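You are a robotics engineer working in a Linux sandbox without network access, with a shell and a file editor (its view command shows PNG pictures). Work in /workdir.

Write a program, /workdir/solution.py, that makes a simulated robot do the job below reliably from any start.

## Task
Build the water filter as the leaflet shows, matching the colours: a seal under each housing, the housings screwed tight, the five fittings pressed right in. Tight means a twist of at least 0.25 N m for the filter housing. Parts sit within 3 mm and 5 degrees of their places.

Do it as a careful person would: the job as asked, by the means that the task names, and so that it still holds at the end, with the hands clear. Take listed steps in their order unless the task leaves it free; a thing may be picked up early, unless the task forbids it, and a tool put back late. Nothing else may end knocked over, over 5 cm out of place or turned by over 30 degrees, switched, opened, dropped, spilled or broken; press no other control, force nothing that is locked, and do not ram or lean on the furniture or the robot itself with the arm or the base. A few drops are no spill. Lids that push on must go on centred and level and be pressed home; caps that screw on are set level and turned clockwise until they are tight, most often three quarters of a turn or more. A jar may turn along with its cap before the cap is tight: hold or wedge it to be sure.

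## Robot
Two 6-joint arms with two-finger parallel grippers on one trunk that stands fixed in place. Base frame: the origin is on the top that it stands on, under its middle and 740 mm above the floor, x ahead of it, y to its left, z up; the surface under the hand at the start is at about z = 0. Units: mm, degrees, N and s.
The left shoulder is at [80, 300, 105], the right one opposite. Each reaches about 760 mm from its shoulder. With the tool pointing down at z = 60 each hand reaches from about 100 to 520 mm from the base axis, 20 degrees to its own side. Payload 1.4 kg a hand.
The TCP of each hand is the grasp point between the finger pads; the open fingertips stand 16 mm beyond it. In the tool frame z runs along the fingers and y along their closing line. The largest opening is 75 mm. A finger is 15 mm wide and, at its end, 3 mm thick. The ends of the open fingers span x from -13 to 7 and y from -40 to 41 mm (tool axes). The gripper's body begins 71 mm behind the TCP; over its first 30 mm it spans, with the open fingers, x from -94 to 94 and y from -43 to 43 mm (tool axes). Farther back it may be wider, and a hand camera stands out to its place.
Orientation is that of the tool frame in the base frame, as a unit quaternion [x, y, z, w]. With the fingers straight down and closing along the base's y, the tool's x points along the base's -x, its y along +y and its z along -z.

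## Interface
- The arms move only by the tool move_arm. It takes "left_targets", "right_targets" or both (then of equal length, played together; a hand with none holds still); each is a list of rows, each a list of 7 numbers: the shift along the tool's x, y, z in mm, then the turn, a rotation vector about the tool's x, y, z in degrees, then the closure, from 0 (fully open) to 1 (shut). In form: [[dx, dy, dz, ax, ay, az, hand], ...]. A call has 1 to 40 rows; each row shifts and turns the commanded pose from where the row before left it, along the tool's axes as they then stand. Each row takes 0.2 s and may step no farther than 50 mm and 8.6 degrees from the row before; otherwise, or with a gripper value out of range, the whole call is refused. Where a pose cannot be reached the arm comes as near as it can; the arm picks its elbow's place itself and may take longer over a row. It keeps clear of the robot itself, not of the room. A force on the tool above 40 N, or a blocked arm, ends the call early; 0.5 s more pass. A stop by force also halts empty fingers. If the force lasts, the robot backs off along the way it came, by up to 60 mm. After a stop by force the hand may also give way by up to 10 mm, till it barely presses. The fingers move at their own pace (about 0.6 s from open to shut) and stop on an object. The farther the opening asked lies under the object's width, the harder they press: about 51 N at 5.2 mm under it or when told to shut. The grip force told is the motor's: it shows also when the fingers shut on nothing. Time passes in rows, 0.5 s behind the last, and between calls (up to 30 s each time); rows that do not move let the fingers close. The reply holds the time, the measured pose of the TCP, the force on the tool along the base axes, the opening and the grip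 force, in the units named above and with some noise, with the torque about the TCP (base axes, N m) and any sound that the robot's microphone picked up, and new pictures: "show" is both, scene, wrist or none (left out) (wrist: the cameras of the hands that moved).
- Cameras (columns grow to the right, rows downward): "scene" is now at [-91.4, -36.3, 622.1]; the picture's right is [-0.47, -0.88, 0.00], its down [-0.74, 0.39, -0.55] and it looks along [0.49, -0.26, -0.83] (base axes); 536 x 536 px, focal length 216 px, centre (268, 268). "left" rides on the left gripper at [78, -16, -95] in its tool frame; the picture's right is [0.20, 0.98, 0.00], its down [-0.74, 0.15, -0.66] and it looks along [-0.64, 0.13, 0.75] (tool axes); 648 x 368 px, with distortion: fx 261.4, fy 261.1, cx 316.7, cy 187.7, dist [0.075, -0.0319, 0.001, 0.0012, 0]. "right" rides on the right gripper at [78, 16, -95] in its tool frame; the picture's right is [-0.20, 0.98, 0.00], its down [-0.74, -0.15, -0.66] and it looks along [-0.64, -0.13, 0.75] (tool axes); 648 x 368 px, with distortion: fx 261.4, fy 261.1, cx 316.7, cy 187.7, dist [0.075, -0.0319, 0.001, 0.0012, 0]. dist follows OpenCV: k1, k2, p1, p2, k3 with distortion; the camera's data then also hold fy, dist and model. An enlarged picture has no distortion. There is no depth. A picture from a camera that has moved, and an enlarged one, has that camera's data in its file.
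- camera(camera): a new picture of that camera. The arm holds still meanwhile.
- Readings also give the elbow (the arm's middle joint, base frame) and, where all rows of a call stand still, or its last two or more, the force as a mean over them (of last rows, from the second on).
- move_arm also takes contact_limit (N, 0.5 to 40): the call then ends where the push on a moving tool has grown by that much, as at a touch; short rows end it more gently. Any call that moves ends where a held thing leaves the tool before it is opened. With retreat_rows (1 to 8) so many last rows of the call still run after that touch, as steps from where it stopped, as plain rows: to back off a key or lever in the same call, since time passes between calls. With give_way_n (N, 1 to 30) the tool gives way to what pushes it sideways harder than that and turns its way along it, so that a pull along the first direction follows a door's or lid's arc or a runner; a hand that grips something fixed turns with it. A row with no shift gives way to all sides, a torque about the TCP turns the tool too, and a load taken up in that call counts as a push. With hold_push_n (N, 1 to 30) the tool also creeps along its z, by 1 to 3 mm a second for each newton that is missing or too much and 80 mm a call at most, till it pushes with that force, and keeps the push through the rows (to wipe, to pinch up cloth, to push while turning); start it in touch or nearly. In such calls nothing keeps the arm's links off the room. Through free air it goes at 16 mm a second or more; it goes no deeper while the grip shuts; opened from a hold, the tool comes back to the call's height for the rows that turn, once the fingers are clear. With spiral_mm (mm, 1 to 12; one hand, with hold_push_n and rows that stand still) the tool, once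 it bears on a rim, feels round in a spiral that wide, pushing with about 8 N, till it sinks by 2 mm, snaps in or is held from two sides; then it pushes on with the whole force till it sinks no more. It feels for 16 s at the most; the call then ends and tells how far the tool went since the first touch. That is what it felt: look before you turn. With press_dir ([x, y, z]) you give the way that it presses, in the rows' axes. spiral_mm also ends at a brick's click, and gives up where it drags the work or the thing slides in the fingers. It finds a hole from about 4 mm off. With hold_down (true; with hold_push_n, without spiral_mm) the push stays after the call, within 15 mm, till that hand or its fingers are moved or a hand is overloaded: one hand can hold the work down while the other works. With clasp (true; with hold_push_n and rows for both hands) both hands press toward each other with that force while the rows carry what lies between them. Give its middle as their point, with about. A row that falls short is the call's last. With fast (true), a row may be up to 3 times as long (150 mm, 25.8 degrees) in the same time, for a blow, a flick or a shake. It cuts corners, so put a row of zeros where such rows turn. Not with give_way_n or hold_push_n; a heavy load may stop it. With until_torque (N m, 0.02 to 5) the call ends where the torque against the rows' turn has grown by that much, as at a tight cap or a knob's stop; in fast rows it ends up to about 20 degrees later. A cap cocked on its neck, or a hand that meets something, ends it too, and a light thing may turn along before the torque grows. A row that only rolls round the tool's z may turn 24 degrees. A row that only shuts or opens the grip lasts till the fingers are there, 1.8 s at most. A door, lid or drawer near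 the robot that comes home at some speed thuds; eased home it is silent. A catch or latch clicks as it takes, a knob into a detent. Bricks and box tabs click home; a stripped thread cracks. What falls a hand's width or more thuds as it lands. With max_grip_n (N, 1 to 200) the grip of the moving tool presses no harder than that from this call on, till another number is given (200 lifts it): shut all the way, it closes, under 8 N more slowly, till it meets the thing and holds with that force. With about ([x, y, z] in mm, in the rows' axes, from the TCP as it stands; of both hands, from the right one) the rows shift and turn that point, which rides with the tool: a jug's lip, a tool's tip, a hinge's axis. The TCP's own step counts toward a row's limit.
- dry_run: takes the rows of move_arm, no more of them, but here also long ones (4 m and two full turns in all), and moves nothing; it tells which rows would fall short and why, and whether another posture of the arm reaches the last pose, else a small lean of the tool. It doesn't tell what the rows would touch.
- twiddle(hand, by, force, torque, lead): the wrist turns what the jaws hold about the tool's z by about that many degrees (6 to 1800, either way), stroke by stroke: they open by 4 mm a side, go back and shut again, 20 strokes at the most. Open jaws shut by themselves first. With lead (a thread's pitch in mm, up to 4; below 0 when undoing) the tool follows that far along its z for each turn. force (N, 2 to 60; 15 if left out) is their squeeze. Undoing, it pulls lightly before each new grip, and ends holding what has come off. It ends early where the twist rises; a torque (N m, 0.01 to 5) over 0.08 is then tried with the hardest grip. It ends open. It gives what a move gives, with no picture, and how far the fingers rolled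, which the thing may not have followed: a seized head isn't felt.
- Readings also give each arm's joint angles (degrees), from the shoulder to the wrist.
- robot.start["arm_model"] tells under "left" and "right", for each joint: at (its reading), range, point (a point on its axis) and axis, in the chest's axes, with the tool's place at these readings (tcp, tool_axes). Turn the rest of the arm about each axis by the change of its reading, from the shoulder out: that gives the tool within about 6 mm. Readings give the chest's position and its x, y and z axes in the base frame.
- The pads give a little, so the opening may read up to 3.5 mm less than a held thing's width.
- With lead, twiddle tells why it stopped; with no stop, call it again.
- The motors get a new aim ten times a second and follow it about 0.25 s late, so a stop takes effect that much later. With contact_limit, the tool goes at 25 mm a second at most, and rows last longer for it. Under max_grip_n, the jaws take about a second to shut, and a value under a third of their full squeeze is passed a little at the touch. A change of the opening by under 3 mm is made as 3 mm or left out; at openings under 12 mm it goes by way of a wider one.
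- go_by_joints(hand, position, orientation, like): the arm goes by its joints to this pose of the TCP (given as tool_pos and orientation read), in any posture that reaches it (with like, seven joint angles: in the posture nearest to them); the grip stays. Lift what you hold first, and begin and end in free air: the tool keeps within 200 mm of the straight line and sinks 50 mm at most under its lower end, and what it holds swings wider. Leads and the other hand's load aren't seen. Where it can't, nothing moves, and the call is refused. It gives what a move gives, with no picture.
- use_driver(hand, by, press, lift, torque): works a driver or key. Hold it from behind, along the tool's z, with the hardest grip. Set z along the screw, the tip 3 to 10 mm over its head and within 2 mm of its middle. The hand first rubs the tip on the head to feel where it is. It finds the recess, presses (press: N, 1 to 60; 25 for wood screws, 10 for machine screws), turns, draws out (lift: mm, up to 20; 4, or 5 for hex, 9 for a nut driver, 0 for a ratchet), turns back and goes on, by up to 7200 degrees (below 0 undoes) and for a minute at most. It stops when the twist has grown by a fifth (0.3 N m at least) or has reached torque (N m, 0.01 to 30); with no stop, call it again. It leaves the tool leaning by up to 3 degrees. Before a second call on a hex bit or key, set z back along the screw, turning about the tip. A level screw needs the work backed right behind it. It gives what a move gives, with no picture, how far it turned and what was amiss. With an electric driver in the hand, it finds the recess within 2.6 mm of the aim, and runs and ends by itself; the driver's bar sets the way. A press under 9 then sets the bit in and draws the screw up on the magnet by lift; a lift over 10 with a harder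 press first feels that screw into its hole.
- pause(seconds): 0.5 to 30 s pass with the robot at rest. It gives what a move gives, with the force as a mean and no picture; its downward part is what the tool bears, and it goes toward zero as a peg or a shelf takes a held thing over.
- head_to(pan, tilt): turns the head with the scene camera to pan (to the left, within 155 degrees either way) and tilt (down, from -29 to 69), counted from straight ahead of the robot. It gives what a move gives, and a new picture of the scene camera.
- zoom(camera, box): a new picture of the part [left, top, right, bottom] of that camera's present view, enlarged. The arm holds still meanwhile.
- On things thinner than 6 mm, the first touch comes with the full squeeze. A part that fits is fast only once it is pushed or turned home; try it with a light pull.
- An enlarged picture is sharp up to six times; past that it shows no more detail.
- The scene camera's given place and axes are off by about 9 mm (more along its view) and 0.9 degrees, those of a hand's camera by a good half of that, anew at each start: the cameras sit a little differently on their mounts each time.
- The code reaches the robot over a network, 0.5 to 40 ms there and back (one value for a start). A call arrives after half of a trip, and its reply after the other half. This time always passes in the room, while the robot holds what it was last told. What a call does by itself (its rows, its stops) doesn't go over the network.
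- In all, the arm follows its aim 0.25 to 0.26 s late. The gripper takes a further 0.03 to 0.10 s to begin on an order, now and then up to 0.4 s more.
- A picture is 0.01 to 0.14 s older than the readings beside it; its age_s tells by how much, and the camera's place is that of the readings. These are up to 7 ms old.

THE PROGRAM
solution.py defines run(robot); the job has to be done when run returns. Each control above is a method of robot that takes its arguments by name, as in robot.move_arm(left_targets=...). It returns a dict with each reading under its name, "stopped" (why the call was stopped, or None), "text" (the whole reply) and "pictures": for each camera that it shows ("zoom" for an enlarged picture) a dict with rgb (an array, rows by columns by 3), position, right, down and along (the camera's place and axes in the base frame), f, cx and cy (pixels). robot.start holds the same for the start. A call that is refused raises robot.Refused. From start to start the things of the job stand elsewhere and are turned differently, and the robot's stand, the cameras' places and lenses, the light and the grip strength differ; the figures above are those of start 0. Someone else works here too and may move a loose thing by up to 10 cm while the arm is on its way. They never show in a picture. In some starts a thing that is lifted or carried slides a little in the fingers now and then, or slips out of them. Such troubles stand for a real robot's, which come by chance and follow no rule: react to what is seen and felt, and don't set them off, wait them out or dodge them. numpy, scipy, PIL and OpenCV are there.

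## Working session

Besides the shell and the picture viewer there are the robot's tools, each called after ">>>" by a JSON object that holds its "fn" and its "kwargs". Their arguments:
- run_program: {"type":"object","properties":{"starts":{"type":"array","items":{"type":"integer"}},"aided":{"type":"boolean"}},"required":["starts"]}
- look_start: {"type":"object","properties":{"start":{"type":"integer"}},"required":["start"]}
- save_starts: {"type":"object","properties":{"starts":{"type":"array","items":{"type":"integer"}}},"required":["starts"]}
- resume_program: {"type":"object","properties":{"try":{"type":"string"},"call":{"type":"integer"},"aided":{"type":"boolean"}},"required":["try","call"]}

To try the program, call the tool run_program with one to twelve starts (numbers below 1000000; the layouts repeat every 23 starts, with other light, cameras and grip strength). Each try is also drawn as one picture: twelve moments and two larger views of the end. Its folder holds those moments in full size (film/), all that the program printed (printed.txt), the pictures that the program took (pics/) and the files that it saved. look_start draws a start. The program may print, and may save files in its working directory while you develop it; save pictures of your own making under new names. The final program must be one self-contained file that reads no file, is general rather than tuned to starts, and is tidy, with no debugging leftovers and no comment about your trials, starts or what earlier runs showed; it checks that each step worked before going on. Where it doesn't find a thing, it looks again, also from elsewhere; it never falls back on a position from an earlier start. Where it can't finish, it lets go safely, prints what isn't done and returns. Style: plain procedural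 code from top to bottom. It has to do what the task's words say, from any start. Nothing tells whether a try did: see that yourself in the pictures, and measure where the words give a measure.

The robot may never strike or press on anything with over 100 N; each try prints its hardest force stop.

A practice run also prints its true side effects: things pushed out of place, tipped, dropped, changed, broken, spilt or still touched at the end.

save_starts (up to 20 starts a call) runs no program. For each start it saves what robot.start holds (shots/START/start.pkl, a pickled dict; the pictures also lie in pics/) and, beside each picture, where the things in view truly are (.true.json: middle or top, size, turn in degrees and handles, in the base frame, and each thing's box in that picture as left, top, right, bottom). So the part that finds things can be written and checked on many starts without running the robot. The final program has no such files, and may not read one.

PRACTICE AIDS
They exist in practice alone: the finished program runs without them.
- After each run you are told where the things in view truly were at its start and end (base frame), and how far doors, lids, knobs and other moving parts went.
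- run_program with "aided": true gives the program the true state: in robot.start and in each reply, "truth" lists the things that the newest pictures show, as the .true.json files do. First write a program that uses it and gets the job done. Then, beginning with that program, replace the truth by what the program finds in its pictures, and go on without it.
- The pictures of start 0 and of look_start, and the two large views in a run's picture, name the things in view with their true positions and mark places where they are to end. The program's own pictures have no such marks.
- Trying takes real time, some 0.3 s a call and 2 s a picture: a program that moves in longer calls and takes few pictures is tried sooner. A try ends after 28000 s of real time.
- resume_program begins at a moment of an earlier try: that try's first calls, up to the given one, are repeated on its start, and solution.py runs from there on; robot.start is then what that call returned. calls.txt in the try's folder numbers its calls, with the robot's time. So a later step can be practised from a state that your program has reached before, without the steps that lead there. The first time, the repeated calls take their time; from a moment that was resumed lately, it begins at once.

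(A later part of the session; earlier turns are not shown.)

View /tmp/a.png

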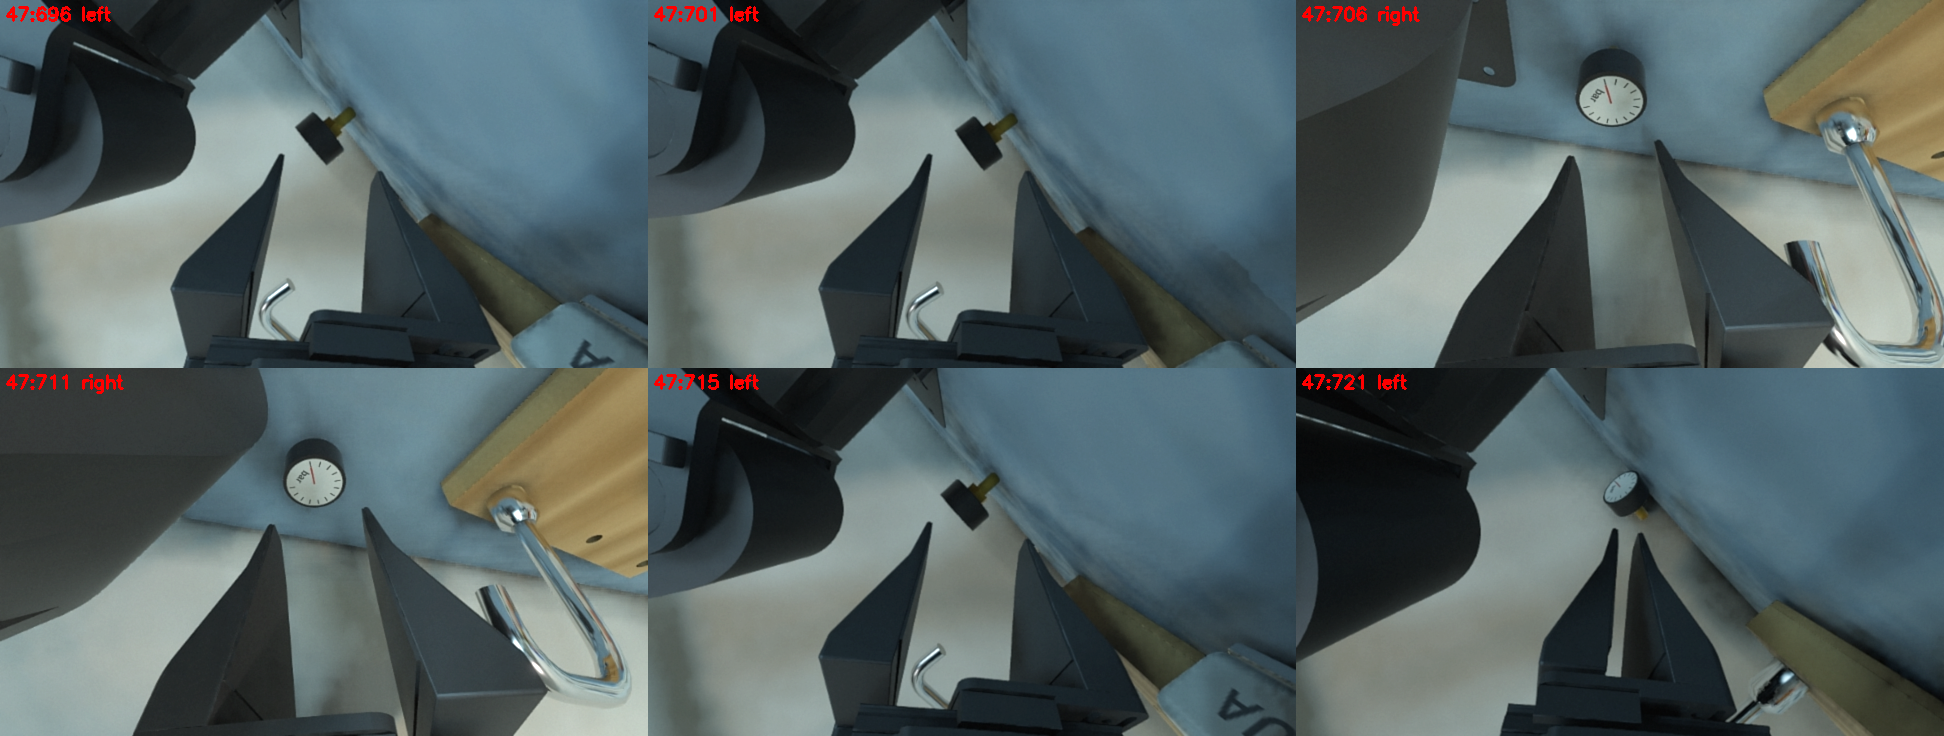

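```bash
cd /workdir; wc -l src/*.py; cat src/a_geometry.py src/b_shapes.py src/c_vision.py
```

```text
   160 src/a_geometry.py
   204 src/b_shapes.py
   248 src/c_vision.py
    93 src/d_body.py
   140 src/e_paths.py
   219 src/f_motion.py
   231 src/g_survey.py
    99 src/h_calibrate.py
   261 src/i_grasps.py
   221 src/j_search.py
   158 src/k_handling.py
   278 src/l_mounting.py
    69 src/z_run.py
  2381 total
"""Builds the water filter: seals, cartridges, housings and fittings, in the leaflet's order.

Units are mm, rad and N. A pose is a 4x4 matrix; most helpers also take stacks of them.
"""
from types import SimpleNamespace

import cv2
import numpy as np
from scipy.optimize import least_squares
from scipy.sparse.csgraph import dijkstra
from scipy.spatial.transform import Rotation

DEG = np.pi / 180
UP = np.array([0., 0., 1.])
RNG = np.random.default_rng(0)
now = SimpleNamespace()  # the robot, its arms and what is known of the table


def require(condition, complaint):
    """Breaks off the present attempt unless the condition holds."""
    if not condition:
        raise RuntimeError(complaint)


def attempt(step, *args):
    """Carries out a step and tells whether it went through."""
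    try:
        step(*args)
    except (RuntimeError, now.robot.Refused) as setback:
        print('Setback:', setback)
        print('   at', len(now.log), [f.name for f in traceback.extract_tb(setback.__traceback__)][1:-1])  #dbg
        return False
    return True


# ---------------------------------------------------------------- poses

def unit(v):
    return v / np.maximum(np.linalg.norm(v, axis=-1, keepdims=True), 1e-12)


def size(v):
    return np.linalg.norm(v, axis=-1)


def wrap(angle):
    return (angle + np.pi) % (2 * np.pi) - np.pi


def shift(x, y, z):
    x, y, z = np.broadcast_arrays(x, y, z)
    T = np.zeros(x.shape + (4, 4)) + np.eye(4)
    T[..., 0, 3], T[..., 1, 3], T[..., 2, 3] = x, y, z
    return T


def turn(axis, angle):
    angle = np.asarray(angle, float)
    i, j = (axis + 1) % 3, (axis + 2) % 3
    T = np.zeros(angle.shape + (4, 4)) + np.eye(4)
    T[..., i, i] = T[..., j, j] = np.cos(angle)
    T[..., j, i] = np.sin(angle)
    T[..., i, j] = -T[..., j, i]
    return T


def inv(T):
    S = np.zeros_like(T) + np.eye(4)
    S[..., :3, :3] = np.swapaxes(T[..., :3, :3], -1, -2)
    S[..., :3, 3:] = -S[..., :3, :3] @ T[..., :3, 3:]
    return S


def apply(T, points):
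    return np.asarray(points, float) @ T[:3, :3].T + T[:3, 3]


def twist(v):
    """The pose made of a shift v[:3] and a rotation vector v[3:]."""
    v = np.array(v, float)
    T = shift(v[..., 0], v[..., 1], v[..., 2])
    T[..., :3, :3] = Rotation.from_rotvec(v[..., 3:].reshape(-1, 3)).as_matrix().reshape(v.shape[:-1] + (3, 3))
    return T


def untwist(T):
    w = Rotation.from_matrix(T[..., :3, :3].reshape(-1, 3, 3)).as_rotvec().reshape(T.shape[:-2] + (3,))
    return np.concatenate([T[..., :3, 3], w], -1)


def levelled(T):
    """The nearest pose that stands flat on the table."""
    return shift(T[0, 3], T[1, 3], 0) @ turn(2, np.arctan2(T[1, 0], T[0, 0]))


def raised(T, height):
    return shift(0, 0, height) @ T


# ---------------------------------------------------------------- the arms

SIDE = {'right': 1, 'left': -1}
AXES = [2, 1, 1, 1, 2, 0]
LINKS = [shift(0, 0, 0), shift(20, 0, 105), shift(0, 0, 264), shift(245, 0, 60), shift(74, 0, 0), shift(0, 0, 0)]
TOOL = shift(166.3, 0, -44) @ turn(1, 90 * DEG)
LOW = np.radians([-140, -88, -88, -88, -88, -118])
HIGH = np.radians([140, 118, 85, 88, 88, 118])
MASSES = [(1, 1.5, (0, 0, 130)), (2, 1., (120, 0, 50)), (3, .45, (50, 0, 30)), (4, .4, (20, 0, 0)), (5, .7, (80, 0, -20))]
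PARK = np.radians([0, -30, -20, 50, 0, 0])


def frames(hand, q):
    """The frames of the six joints and of the tool."""
    T, out = shift(60, -300 * SIDE[hand], 0), []
    for i in range(6):
        T = T @ LINKS[i] @ turn(AXES[i], q[..., i])
        out.append(T)
    return out + [T @ TOOL]


def forward(hand, q):
    return frames(hand, q)[6]


def inverse(hand, T):
    """Joint angles for tool poses, and the room left to the nearest limit (below 0: out of reach)."""
    x, y, z = T[..., :3, 0], T[..., :3, 1], T[..., :3, 2]
    wrist = T[..., :3, 3] - 166.3 * z - 44 * x - [60, -300 * SIDE[hand], 105]
    q1 = np.arctan2(wrist[..., 1], wrist[..., 0])
    c, s = np.cos(q1), np.sin(q1)
    q5 = np.arcsin(np.clip(z[..., 1] * c - z[..., 0] * s, -1, 1))
    pitch = np.arctan2(-z[..., 2], z[..., 0] * c + z[..., 1] * s)
    radius = size(wrist[..., :2])
    out, high = radius - 20 - 74 * np.cos(pitch), wrist[..., 2] + 74 * np.sin(pitch)
    span, fore = np.hypot(out, high), np.hypot(245, 60)
    at_shoulder = (264 ** 2 + span ** 2 - fore ** 2) / (2 * 264 * span)
    at_elbow = (264 ** 2 + fore ** 2 - span ** 2) / (2 * 264 * fore)
    q2 = np.arctan2(out, high) - np.arccos(np.clip(at_shoulder, -1, 1))
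    q3 = np.pi / 2 - np.arccos(np.clip(at_elbow, -1, 1)) + np.arctan2(60, 245)
    top = np.stack([np.sin(pitch) * c, np.sin(pitch) * s, np.cos(pitch)], -1)
    q6 = np.arctan2((y * top).sum(-1), -(x * top).sum(-1))
    q = np.stack([q1, q2, q3, wrap(pitch - q2 - q3), q5, q6], -1)
    room = np.minimum(np.minimum(q - LOW, HIGH - q).min(-1), (radius - 50) / 300)
    return q, np.where(abs(at_shoulder) > 1, -1, np.minimum(room, 78 * DEG - abs(q5)))


def jacobian(hand, q, point):
    """How a point on the tool (m) and the tool's turn (rad) follow each joint; a row for each joint."""
    F = frames(hand, q)
    axes = np.stack([F[i][..., :3, AXES[i]] for i in range(6)], -2)
    arms = np.stack([point - F[i][..., :3, 3] for i in range(6)], -2)
    return np.concatenate([np.cross(axes, arms) / 1000, axes], -1)


def gravity_load(hand, q):
    """The torque of the arm's own weight on each joint, in N m."""
    F, load = frames(hand, q), np.zeros(q.shape)
    for link, mass, centre in MASSES:
        load[..., :link + 1] -= 9.81 * mass * jacobian(hand, q, F[link][..., :3, :] @ (*centre, 1))[..., :link + 1, 2]
    return load


# ---------------------------------------------------------------- the things of the job

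# Colours as log(R/G), log(B/G) and a range of log brightness, all counted from the table's.
TINTS = {'table': (0, 0, -.62, .6), 'white': (.17, -.15, -.3, 2), 'black': (.1, -.05, -4, -.7),
         'red': (.85, -.17, -2, 2), 'orange': (.68, -.74, -2, 2), 'yellow': (.24, -.86, -2, 2),
         'wood': (.39, -.49, -2, 2), 'green': (-.42, -.55, -2, 2), 'blue': (-.27, .36, -2, 2),
         'clear': (-.16, .17, -.5, 2)}
COLOURS = list(TINTS) + ['brass', 'grey', 'hole', 'dial', 'chrome']
CHROME = COLOURS.index('chrome')
LOOKS_LIKE = {'brass': dict(wood=1, yellow=1, orange=1), 'clear': dict(blue=1), 'blue': dict(clear=.4),
              'yellow': dict(wood=.5), 'orange': dict(wood=.5), 'grey': dict.fromkeys(TINTS, 1),
              'hole': dict(wood=1, black=1), 'dial': dict(white=1, table=.6, clear=.6)}
MATCH = np.array([[LOOKS_LIKE.get(colour, {}).get(tint, tint == colour) for tint in TINTS] for colour in COLOURS], 'f')


def quads(rings, colour):
    faces = np.stack([rings[:-1, :-1], rings[:-1, 1:], rings[1:, 1:], rings[1:, :-1]], 2).reshape(-1, 4, 3)
    return faces, np.full(len(faces), COLOURS.index(colour))


def lathe(profile, colour, T=np.eye(4), sides=24):
    r, z = np.array(profile, float).T[..., None]
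    a = np.linspace(0, 2 * np.pi, sides + 1)
    return quads(apply(T, np.stack([r * np.cos(a), r * np.sin(a), z + 0 * a], -1)), colour)


def block(low, high, colour):
    square = [(1, 0), (1, 1), (0, 1), (0, 0), (1, 0)]
    rings = np.array([[(.5, .5, 0)] * 5, [(*s, 0) for s in square], [(*s, 1) for s in square], [(.5, .5, 1)] * 5])
    return quads(low + rings * np.subtract(high, low), colour)


def slab(low, high, r, colour):
    """A block with its edges rounded to the radius r."""
    k = np.r_[:16, 0]
    a, (x0, y0, z0), (x1, y1, z1) = (k - k // 4) * np.pi / 6, np.add(low, r), np.subtract(high, r)
    corners = np.array([(x1, y1), (x0, y1), (x0, y0), (x1, y0)])[k // 4]
    rings = [np.c_[corners + r * np.cos(b) * np.c_[np.cos(a), np.sin(a)], 0 * a + z + r * np.sin(b)]
             for z, first in ((z0, -90), (z1, 0)) for b in np.radians([first, first + 30, first + 60, first + 90])]
    return quads(np.array(rings + [rings[-1] * UP]), colour)


def tube(path, radius, colour):
    """A pipe along a path in the y-z plane."""
    steps = unit(np.diff(path, axis=0))
    side = np.cross(unit(np.r_[steps[:1], steps[1:] + steps[:-1], steps[-1:]]), [1, 0, 0])
    a = np.linspace(0, 2 * np.pi, 17)[:, None]
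    rings = path[:, None] + radius * (np.cos(a) * [1, 0, 0] + np.sin(a) * side[:, None])
    return quads(np.r_[0 * rings[:1] + path[0], rings, 0 * rings[:1] + path[-1]], colour)


def mesh(*pieces):
    """Faces with their normals and colours, and the edges between them."""
    faces, colour = (np.concatenate(x) for x in zip(*pieces))
    area = np.cross(faces[:, 2] - faces[:, 0], faces[:, 3] - faces[:, 1]) / 2
    normal = unit(area)
    corners, waiting, shared = np.round(faces * 50 + .123).astype(int), {}, []
    for face in range(len(faces)):
        for k in range(4):
            a, b = corners[face, k].tobytes(), corners[face, (k + 1) % 4].tobytes()
            if a != b and (b, a) in waiting:
                shared.append((face, k, waiting.pop((b, a))))
            else:
                waiting[a, b] = face
    one, k, other = np.array(shared).T
    return dict(faces=faces, normal=normal, area=size(area), colour=colour, rough=.3, enough=.5, one=one, other=other,
                start=faces[one, k], end=faces[one, (k + 1) % 4],
                crease=((normal[one] * normal[other]).sum(1) < .65) & (colour[one] != CHROME) | (colour[one] != colour[other]))


def can(radius, z0, z1, T=np.eye(4)):
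    """A cylinder as an obstacle: its pose and half sizes."""
    return T @ shift(0, 0, (z0 + z1) / 2), np.array([radius, (z1 - z0) / 2])


def box(low, high):
    return shift(*np.add(low, high) / 2), np.subtract(high, low) / 2


def stem(radius):
    return [(0, 0), (radius - .8, 0), (radius, .8), (radius, 15)]


def across(width, heights, depths, spins=(0,), aside=0, spare=15, leans=(*range(-120, 121, 10), -45, 45), cost=0):
    """Grips across a thing's axis, which lies that deep beyond the TCP: tool pose, width, opening and cost."""
    return [(turn(2, spin * DEG) @ shift(0, aside, height) @ turn(1, (180 + lean) * DEG) @ shift(0, 0, -depth),
             width, min(width + spare, 75), cost + .06 * depth)
            for spin in spins for height in heights for depth in depths for lean in leans]


def lying(m, angles):
    """The poses in which a shape touches the table, for pairs of tilt and spin in degrees."""
    tilt, spin = np.radians(angles).reshape(-1, 2).T
    poses = turn(1, tilt) @ turn(2, spin)
    return raised(poses, -(poses[:, 2, :3] @ m['corners'].T).min(1))


def shape(pieces, solids, keys, anchor, least, grain, rests, grips=(), is_round=True):
    """A kind of thing. Its z axis points up when it is mounted, from its lowest point.

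    It is sought as a patch of a key colour, of at least that area, round its anchor, in steps of grain.
    rests are the ways it can lie, as (tilt, spin) in degrees; it is laid down in one of the first two.
    Where it leans on something, it is sought in the poses of leans.
    """
    m = mesh(*pieces)
    points = np.concatenate([m['start'] + k / 6 * (m['end'] - m['start']) for k in range(7)])
    m.update(solids=solids, keys=[COLOURS.index(key) for key in keys.split()], anchor=np.array(anchor, float),
             least=least, grain=grain, grips=grips, round=is_round, centre=np.array([0, 0, points[:, 2].max() / 2]),
             reach=size(np.ptp(points, axis=0)) / 2, dots=points[np.unique(points // 12, axis=0, return_index=True)[1]],
             fine=points[np.unique(points // 4, axis=0, return_index=True)[1]],
             corners=np.unique(m['start'].round(2), axis=0))
    leans = ([(tilt, 0) for tilt in range(20, 180, 23)] if is_round else
             [(tilt + more, spin + twisted) for tilt, spin in rests for more, twisted in ((-25, 0), (25, 0), (0, -45), (0, 45))])
    m.update(rests=lying(m, rests), leans=lying(m, leans))
    return m


def cartridge(colour):
    profile = [(5.6, 0), (18.1, 0), (18.1, 8), (17.6, 8.1), (17.6, 86.9), (18.1, 87), (18.1, 95), (5.6, 95), (5.6, 0)]
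    return shape([lathe(profile, colour, sides=32)], [can(18, 0, 95)], colour, (0, 0, 60), 600, 5, [(0, 0), (90, 0)],
                 across(36, (50,), (0,), spare=20) + across(36, (66, 82), (0,), spare=20, cost=.3))


NECKS = {colour: shift(87 * (k - 1), 30.5, 0) for k, colour in enumerate(['yellow', 'black', 'orange'])}
SOCKETS = {name: (shift(54 * (k - 2), -45.45, 0), colour, bore) for k, (name, colour, bore) in enumerate(
    [('elbow', 'blue', 5.05), ('gauge', 'black', 4.65), ('bung', 'red', 6.), ('knob', 'green', 3.75), ('spout', 'grey', 6.9)])}
DECK, NECK_TOP, SPIGOT_TOP, SOCKET_TOP, RACK_TOP = 30., 44.8, 53., 47.8, 23.
RACK_HOLES = [(-84.3, -30.2, 7.), (-30, 25, 4.), (15, -30, 4.7), (50, 25, 6.3), (95, -30, 5.3)]
NOZZLE = shift(0, 0, 31) @ turn(0, 90 * DEG)
BEND = np.linspace(0, np.pi / 2, 7)
SWAN = np.r_[[(0, 0, 40.5)], np.c_[0 * BEND, 26.2 * np.cos(BEND) - 26.2, 105.1 + 26.2 * np.sin(BEND)],
             np.c_[0 * BEND, -45.3 - 14.6 * np.sin(BEND), 116.7 + 14.6 * np.cos(BEND)], [(0, -59.9, 101.3)]]

SHAPES = {
    'base': shape(
        [lathe([(19.5, DECK), (22.7, DECK), (22.7, NECK_TOP), (19.5, NECK_TOP), (19.5, DECK)], colour, T, 32)
         for colour, T in NECKS.items()]
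        + [lathe([(4.95, DECK), (4.95, 50), (3, SPIGOT_TOP), (0, SPIGOT_TOP)], colour, T, 16) for colour, T in NECKS.items()]
        + [lathe([(11.45, DECK), (11.45, SOCKET_TOP), (bore, SOCKET_TOP), (bore, DECK)], colour, T)
           for T, colour, bore in SOCKETS.values()],
        [box((-135, -68, 0), (135, 68, DECK))] + [can(22.7, 0, NECK_TOP, T) for T in NECKS.values()]
        + [can(5, 0, SPIGOT_TOP, T) for T in NECKS.values()] + [can(11.5, 0, SOCKET_TOP, T) for T, _, _ in SOCKETS.values()],
        'red', (0, -45.45, 42), 150, 3.5, [], is_round=False),
    'rack': shape(
        [block((-112, -48, .3), (112, 48, RACK_TOP), 'wood')]
        + [lathe([(r + more, 0), (r * more, 0)], colour, shift(x, y, RACK_TOP), 16)
           for x, y, r in RACK_HOLES[1:] for more, colour in ((1, 'wood'), (0, 'hole'))],
        [box((-112, -48, 0), (112, 48, RACK_TOP))], 'wood', (0, 0, RACK_TOP), 7000, 11, [(0, 0)], is_round=False),
    'board': shape([block((-120, -32, 0), (120, 32, 5), 'wood')],
                   [box((-120, -33, 0), (120, 33, 5))] + [can(26, 0, 16, shift(x, 0, 0)) for x in (-87, 0, 87)],
                   'wood', (0, 0, 5), 3000, 11, [(0, 0)], is_round=False),
    'seal': shape(
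        [lathe([(26.3 + 2.5 * np.sin(a), 2.5 - 2.6 * np.cos(a)) for a in np.arange(.5, 9) * np.pi / 4], 'red', sides=32)], [can(29, 0, 5)],
        'red', (0, 0, 5), 150, 2.2, [(0, 0)],
        [grip for lean in range(-30, 31, 10) for aside in (26, -26) for grip in across(
< truncated lines 333-364 >
...,
        [can(6.5, 0, 15), can(10, 15, 40), can(5, 34, 115), box((-5, -65, 118), (5, -5, 136)), can(5, 101, 125, shift(0, -60, 0))],
        'chrome', (0, 0, 25), 500, 4, [(93, 0), (93, 180)],
        across(20, (29,), (8,), range(0, 360, 15), spare=22, leans=range(-90, 91, 10))
        + across(20, (27,), (11, 13), (0, 180), spare=22, leans=range(-80, 81, 10), cost=1)
        + [grip for height in (56, 72) for grip in across(9.4, (height,), (3,), range(0, 360, 15), 0, 26, range(-90, 91, 15), height / 6 - 9)]
        + across(9.4, (56, 72, 88), (11.5,), (0, 180), 0, 20, (*range(-90, -49, 10), *range(50, 91, 10)), 3)
        + across(9.4, (85, 100), (3,), (90, 270), 0, 26, range(-90, 91, 10), 8), False),
}
SHAPES['base'].update(rests=np.eye(4)[None], enough=.18)
WHOLE_BASE = dict(SHAPES['base'], **mesh(slab((-135, -67.7, 5.5), (135, 68.4, DECK + .3), 4.2, 'grey'),
                                         (SHAPES['base']['faces'], SHAPES['base']['colour'])))
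WHOLE_BASE['enough'] = .25
SHAPES['housing']['rough'] = .5
SHAPES['seal']['leans'] = SHAPES['seal']['leans'][:4]
SHAPES['spout']['centre'] = np.array([0, 0, 25.])


# ---------------------------------------------------------------- pictures

def camera_pose(raw):
    pose = shift(*raw['position'])
    pose[:3, :3] = Rotation.from_matrix(np.c_[raw['right'], raw['down'], raw['along']]).as_matrix()
    return pose


def table_tint(p, tint, earlier):
    """The table's colour in a picture, sought near that of the camera's earlier pictures; each adds its own, from where the table is."""
    def commonest(start):
        mode = start
        for _ in range(3):
            like = (size(some[:, :2] - mode[:2]) < .1) & (some[:, 2] > 4.1)
            mode = (3 * np.median(some[like], 0) + start) / 4 if like.mean() > .06 else mode
        return mode

    some = tint[::4, ::4].reshape(-1, 3)
    x, y, _ = on_plane(p, np.mgrid[:tint.shape[0]:4, :tint.shape[1]:4].reshape(2, -1).T[:, ::-1], 0).T
    there = some[(abs(x - 290) < 230) & (abs(y + 110) < 310) & (some[:, 2] > 4.1) & (some[:, 0] < -.05)]
    if len(there) > .05 * len(some):
        earlier.append(commonest(np.median(there[np.argsort(there[:, 0] - there[:, 1])[len(there) // 5:len(there) // 2]], 0)))
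    return commonest(np.median(earlier or [(-.28, .11, 4.7)], 0)).astype('f')


def picture(raw, camera):
    """An undistorted picture with a colour label for each pixel; 'busy' marks edges and 'known' what has been accounted for."""
    rgb, f, centre = raw['rgb'], raw['f'], np.array([raw['cx'], raw['cy']]) - .5
    if 'dist' in raw:
        lens, ideal = (np.array([[f, 0, centre[0]], [0, fy, centre[1]], [0, 0, 1]]) for fy in (raw['fy'], f))
        maps = cv2.initUndistortRectifyMap(lens, np.array(raw['dist'], float), None, ideal, rgb.shape[1::-1], cv2.CV_32FC1)
        rgb = cv2.remap(rgb, *maps, cv2.INTER_CUBIC, borderMode=cv2.BORDER_REPLICATE)
    image = cv2.GaussianBlur(rgb.astype('f'), (0, 0), .7)
    p = dict(image=image, f=f, centre=centre, pose=camera_pose(raw), screens=[])
    log = np.log(cv2.GaussianBlur(image, (0, 0), .7) + 4)
    tint = np.dstack([log[..., 0] - log[..., 1], log[..., 2] - log[..., 1], log.max(2)])
    u, v, light = cv2.split(tint - table_tint(p, tint, now.tints.setdefault(camera, [])))
    label, best = np.zeros(u.shape, np.uint8), np.full(u.shape, np.inf, 'f')
    for k, (u0, v0, dark, bright) in enumerate(TINTS.values()):
        miss = (u - u0) ** 2 + (v - v0) ** 2 + (light - np.clip(light, dark, bright)) ** 2
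        label[miss < best] = k
        best = np.minimum(best, miss)
    steep = np.sqrt((cv2.Sobel(image, -1, 1, 0) ** 2 + cv2.Sobel(image, -1, 0, 1) ** 2).sum(2)) / 8
    busy = cv2.GaussianBlur(np.clip((steep - 1.5 * np.median(steep)) / 3, 0, 1), (0, 0), 1)
    return dict(p, label=label, busy=busy, known=np.zeros_like(label), shadow=np.zeros_like(label))


def pixel(p, points):
    return points[..., :2] / np.maximum(points[..., 2:], 1) * p['f'] + p['centre']


def labels(p, uv, layer='label'):
    flat = uv.reshape(len(uv), -1, 2).astype('f')
    return cv2.remap(p[layer], flat, None, cv2.INTER_NEAREST).reshape(uv.shape[:-1])


def in_view(p, uv, border=4):
    return ((uv > border) & (uv < np.array(p['label'].shape[::-1]) - 1 - border)).all(-1)


def on_plane(p, uv, z):
    """Where the rays through the pixels uv come down to the height z."""
    ray = np.concatenate([(uv - p['centre']) / p['f'], np.ones(uv.shape[:-1] + (1,))], -1) @ p['pose'][:3, :3].T
    return p['pose'][:3, 3] + ray * (z - p['pose'][2, 3]) / np.minimum(ray[..., 2:], -1e-3)


def screen(p, faces):
    """Those of the faces, given in the camera's frame, that can hide something: their planes and boxes."""
    normal = np.cross(faces[:, 2] - faces[:, 0], faces[:, 3] - faces[:, 1])
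    level = (normal * faces[:, 0]).sum(1)
    front = (level < 0) & (faces[..., 2].max(1) > 1)
    faces, uv = faces[front], pixel(p, faces[front])
    sides = np.cross(faces, np.roll(faces, -1, 1))
    return np.concatenate([normal[front, None], sides], 1), level[front], uv.min(1), uv.max(1)


def hidden(p, points, screens):
    """Which points, given in the camera's frame, lie behind one of the screens."""
    behind, uv, nearer = np.zeros(len(points), bool), pixel(p, points), points - .4 * unit(points)
    for planes, level, low, high in screens:
        near = (low < uv.max(0, initial=0)).all(1) & (high > uv.min(0, initial=9999)).all(1)
        if near.any():
            reach = (planes[near].reshape(-1, 3) @ nearer.T).reshape(near.sum(), 5, -1)
            behind |= ((reach[:, 0] < level[near, None]) & (reach[:, 1:].max(1) <= 0)).any(0)
    return behind


def outline(m, T, p, count=220):
    """Points on the visible edges of mesh m at pose T in the camera's frame, with their outward normals."""
    facing = ((inv(T)[:3, 3] - m['faces'][:, 0]) * m['normal']).sum(1) > 0
    one, other = facing[m['one']], facing[m['other']]
    edge = np.nonzero((one != other) | (one & m['crease']))[0]
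    a, b = apply(T, m['start'][edge]), apply(T, m['end'][edge])
    along = pixel(p, b) - pixel(p, a)
    ends = np.r_[0, np.cumsum(size(along) * (a[:, 2] > 15) * (b[:, 2] > 15) * in_view(p, pixel(p, (a + b) / 2), -300))]
    step = np.clip(ends[-1] / count, 2.5, 9 if count > 100 else 99)
    marks = np.arange(step / 2, ends[-1], step)
    k = np.searchsorted(ends, marks) - 1
    edge, points = edge[k], a[k] + ((marks - ends[k]) / (ends[k + 1] - ends[k]))[:, None] * (b - a)[k]
    normal = unit(along[k])[:, ::-1] * [-1, 1] * np.where(one[edge], 1, -1)[:, None]
    own = ~hidden(p, points, [screen(p, apply(T, m['faces'][facing]))])
    seen = own & in_view(p, pixel(p, points)) & ~hidden(p, points, p['screens'] if count > 100 else [])
    edge = edge[seen]
    return dict(points=apply(inv(T), points[seen]), normal=normal[seen], rim=(one != other)[edge], step=step,
                colour=m['colour'][np.where(one, m['one'], m['other'])[edge]], share=seen.sum() / max(own.sum(), 1))


def likeness(p, colour, uv):
    """How well the pixels uv suit the colours; chrome is told by the many edges of what it mirrors."""
    return labels(p, uv, 'busy') if colour.min() == CHROME else MATCH[colour, labels(p, uv)]


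def find_edges(p, uv, c, reaches):
    """For each point of an outline: the offset to the likeliest edge across it, within about its reach, and how sure that is."""
    reach = np.quantile(reaches, .75)
    h, chrome = max(.5, reach / 14), c['colour'].min() == CHROME
    s = np.arange(-reach - 2 * h, reach + 2.1 * h, h)
    line = (uv[:, None] + c['normal'][:, None] * s[:, None]).astype('f')
    aside = (c['normal'][:, None, ::-1] * [1, -1]).astype('f')
    values = sum(cv2.remap(p['image'], line + k * aside, None, cv2.INTER_LINEAR, borderMode=cv2.BORDER_REPLICATE) for k in (-1, 0, 1))
    slope = size(values[:, 2:] - values[:, :-2]) / (6 * h)
    depth = c['normal'][:, None] * (4 if chrome else max(2, reach / 5))
    inside, outside = (likeness(p, c['colour'][:, None], line[:, 2:-2] + k * depth) for k in (-1, 1))
    if chrome:
        fit = (.3 + inside) * (1.3 - outside) / np.sqrt(np.maximum(slope[:, 1:-1], 12))
        inside = (.6 + .4 * inside) * (1 - .3 * outside)
    else:
        fit = (.12 + .88 * inside) * (1 - .4 * outside * c['rim'][:, None])
    peak = (slope[:, 1:-1] >= slope[:, :-2]) & (slope[:, 1:-1] > slope[:, 2:])
    best = (np.sqrt(slope[:, 1:-1]) * peak * fit * np.exp(-(s[2:-2] / reaches[:, None]) ** 2)).argmax(1)
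    row = np.arange(len(best))
    before, at, after = (slope[row, best + k] for k in range(3))
    offset = s[best + 2] + h * np.clip(.5 * (before - after) / np.minimum(before - 2 * at + after, -1e-6), -1, 1)
    return offset, np.clip((at - 1.2) / 4, 0, 1) * peak[row, best] * (.2 + .8 * inside[row, best])


def belief(T, centre, spread, spins=False):
    """Information on a thing's own twist, from spreads (mm, degrees) along the axes that T is given in."""
    R = T[:3, :3]
    A = np.block([[R, R @ np.cross(np.eye(3), centre).T], [np.zeros((3, 3)), R]])
    A[:, 5] *= not spins
    A /= (np.array(spread) * [1, 1, 1, DEG, DEG, DEG])[:, None]
    return A.T @ A


def track(m, T, p, reaches, prior=np.zeros((6, 6)), believed=None):
    """Fits mesh m to the picture's edges, from pose T in the camera's frame; reaches are search widths in mm.

    Returns the pose, the share of the outline that was found, and the information on the pose.
    """
    believed, score, info = T if believed is None else believed, 0., np.zeros((6, 6))
    for reach in reaches:
        c = outline(m, T, p)
        if len(c['points']) < 12:
            return T, 0., np.zeros((6, 6))
        points, normal = c['points'], c['normal']
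        at = apply(T, points)
        scale = p['f'] / at[:, 2]
        offset, sure = find_edges(p, pixel(p, at), c, np.maximum(reach * scale, 2))
        target = (pixel(p, at) * normal).sum(1) + offset
        slack = np.maximum(.7, max(m['rough'], reach / 4) * scale)
        for _ in range(4):
            at = apply(T, points)
            miss = target - (pixel(p, at) * normal).sum(1)
            pull = np.c_[normal, -(normal * at[:, :2]).sum(1) / at[:, 2]] * p['f'] / at[:, 2:] @ T[:3, :3]
            J = np.c_[pull, np.cross(points, pull)]
            weight = sure / (1 + (miss / slack) ** 2) ** 2
            JW = J.T * weight * min(1, c['step'] / 4) / (1 + (.3 * scale) ** 2)
            info = JW @ J
            damping = np.diag([.02] * 3 + [100] * 3)
            T = T @ twist(np.linalg.solve(info + prior + damping, JW @ miss - prior @ untwist(inv(believed) @ T)))
        score = np.average(sure * np.exp(-(miss / slack / 1.5) ** 2), weights=1 + c['rim'])
    return T, score * min(1, .4 + .6 * c['share'] / m['enough']), info


def settle(kind, T, p, reaches, spread=(50, 50, .5, 1, 1, 90)):
    """Fits a thing that rests near the pose T; poses are in the base frame."""
    m, view = SHAPES[kind], inv(p['pose'])
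    T, score, _ = track(m, view @ T, p, reaches, belief(T, m['centre'], spread, m['round']))
    return score, p['pose'] @ T


def best_first(fits):
    return sorted(fits, key=lambda fit: -fit[0])


def agreement(p, kind, T):
    """How much of a thing at the pose T the picture would show, and which share of that has the thing's colour."""
    m, S = SHAPES[kind], inv(p['pose']) @ T
    points = apply(S, m['faces'].mean(1))
    uv = pixel(p, points)[None]
    facing = m['area'] * np.maximum(-(unit(points) * (m['normal'] @ S[:3, :3].T)).sum(1), 0)
    shown = facing * (in_view(p, uv) & (labels(p, uv, 'shadow') == 0))[0] * (points[:, 2] > 30) * ~hidden(p, points, p['screens'])
    return shown.sum() / facing.sum(), likeness(p, m['colour'], uv)[0] @ shown / max(shown.sum(), 1)


def patches(m, key, p, near, within):
    """Groups of pixels where a thing's anchor may be, going by its colour."""
    mask = (p['busy'] > .6 if key == CHROME else (MATCH[key] == 1)[p['label']]) > p['known']
    mask = cv2.morphologyEx(mask.astype(np.uint8), cv2.MORPH_OPEN, np.ones((8, 8) if key == CHROME else (3, 3), np.uint8))
    _, groups, stats, middles = cv2.connectedComponentsWithStats(mask)
    spots = on_plane(p, middles, m['anchor'][2] / 2)
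    scales = p['f'] / np.maximum(apply(inv(p['pose']), spots)[:, 2], 30)
    areas = stats[1:, 4] / scales[1:] ** 2
    for k in np.nonzero((areas > m['least']) & (areas < 30 * m['reach'] ** 2))[0] + 1:
        v, u = np.nonzero(groups[stats[k, 1]:, stats[k, 0]:][:stats[k, 3], :stats[k, 2]] == k)
        area = np.zeros(stats[k, 3:1:-1], np.uint8)
        cv2.fillConvexPoly(area, cv2.convexHull(np.c_[u, v].astype(np.int32)), 1)
        step = max(1, int(m['grain'] * scales[k] * .8))
        uv = np.argwhere(area[::step, ::step])[:, ::-1] * step + stats[k, :2]
        uv = uv[size(on_plane(p, uv, m['anchor'][2] / 2)[:, :2] - near[:2]) < within + m['anchor'][2] / 2]
        for piece in np.array_split(uv, 1 + len(uv) // 800)[:4]:
            if len(piece):
                yield piece


def coarse_fits(m, p, uv, rest):
    """For each way that a thing in this rest may be turned: where among the pixels uv its anchor suits best, and how well."""
    view, spots = inv(p['pose']), on_plane(p, uv, apply(rest, m['anchor'])[2])
    steps = 1 if m['round'] and abs(rest[2, 2]) > .99 else int(np.clip(m['reach'] * 3 / m['grain'], 18, 72))
    middle, fits = spots.mean(0), []
    moves = ((spots - middle) @ view[:3, :3].T)[:, None]
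    for yaw in np.arange(steps) * 2 * np.pi / steps:
        T = turn(2, yaw) @ rest
        T = shift(*middle - apply(T, m['anchor'])) @ T
        c = outline(m, view @ T, p, 70)
        if c['rim'].sum() > 10:
            at = (apply(view @ T, c['points']) + moves).astype('f')
            edge, depth = pixel(p, at), c['normal'] * m['grain'] * .7 * p['f'] / at[0, 0, 2]
            inside, outside = (likeness(p, c['colour'], edge + k * depth) for k in (-1, 1))
            fit = np.maximum(inside * (1 - .7 * outside * c['rim']), .4 * labels(p, edge - depth, 'known')).mean(1)
            fits.append((fit.max(), shift(*spots[fit.argmax()] - middle) @ T))
    return best_first(fits)


def detect(kind, p, near, within, rests, tries=8, play=(.5, .5)):
    """Likely poses of a thing in a picture, with their scores, the best first; play is that of its height and its tilt."""
    m, found, tried = SHAPES[kind], [], []
    guesses = [(fit + .12 * (rank == 0), T) for key in m['keys'] for uv in patches(m, key, p, near, within) for rest in rests
               for rank, (fit, T) in enumerate(coarse_fits(m, p, uv, rest)) if fit > .25]
    for _, T in best_first(guesses):
        close = [S for S in tried if size(apply(S, m['centre']) - apply(T, m['centre'])) < m['reach'] * .6]
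        if len(tried) < tries and len(close) < 3 + len(rests) and all(size(untwist(inv(S) @ T)[3:]) > 25 * DEG for S in close):
            tried.append(T)
            found.append(settle(kind, T, p, m['grain'] * np.array([2.2, 1.5, 1, .6, .3]), (50, 50, *play, play[1], 90)))
    return best_first(found)
```

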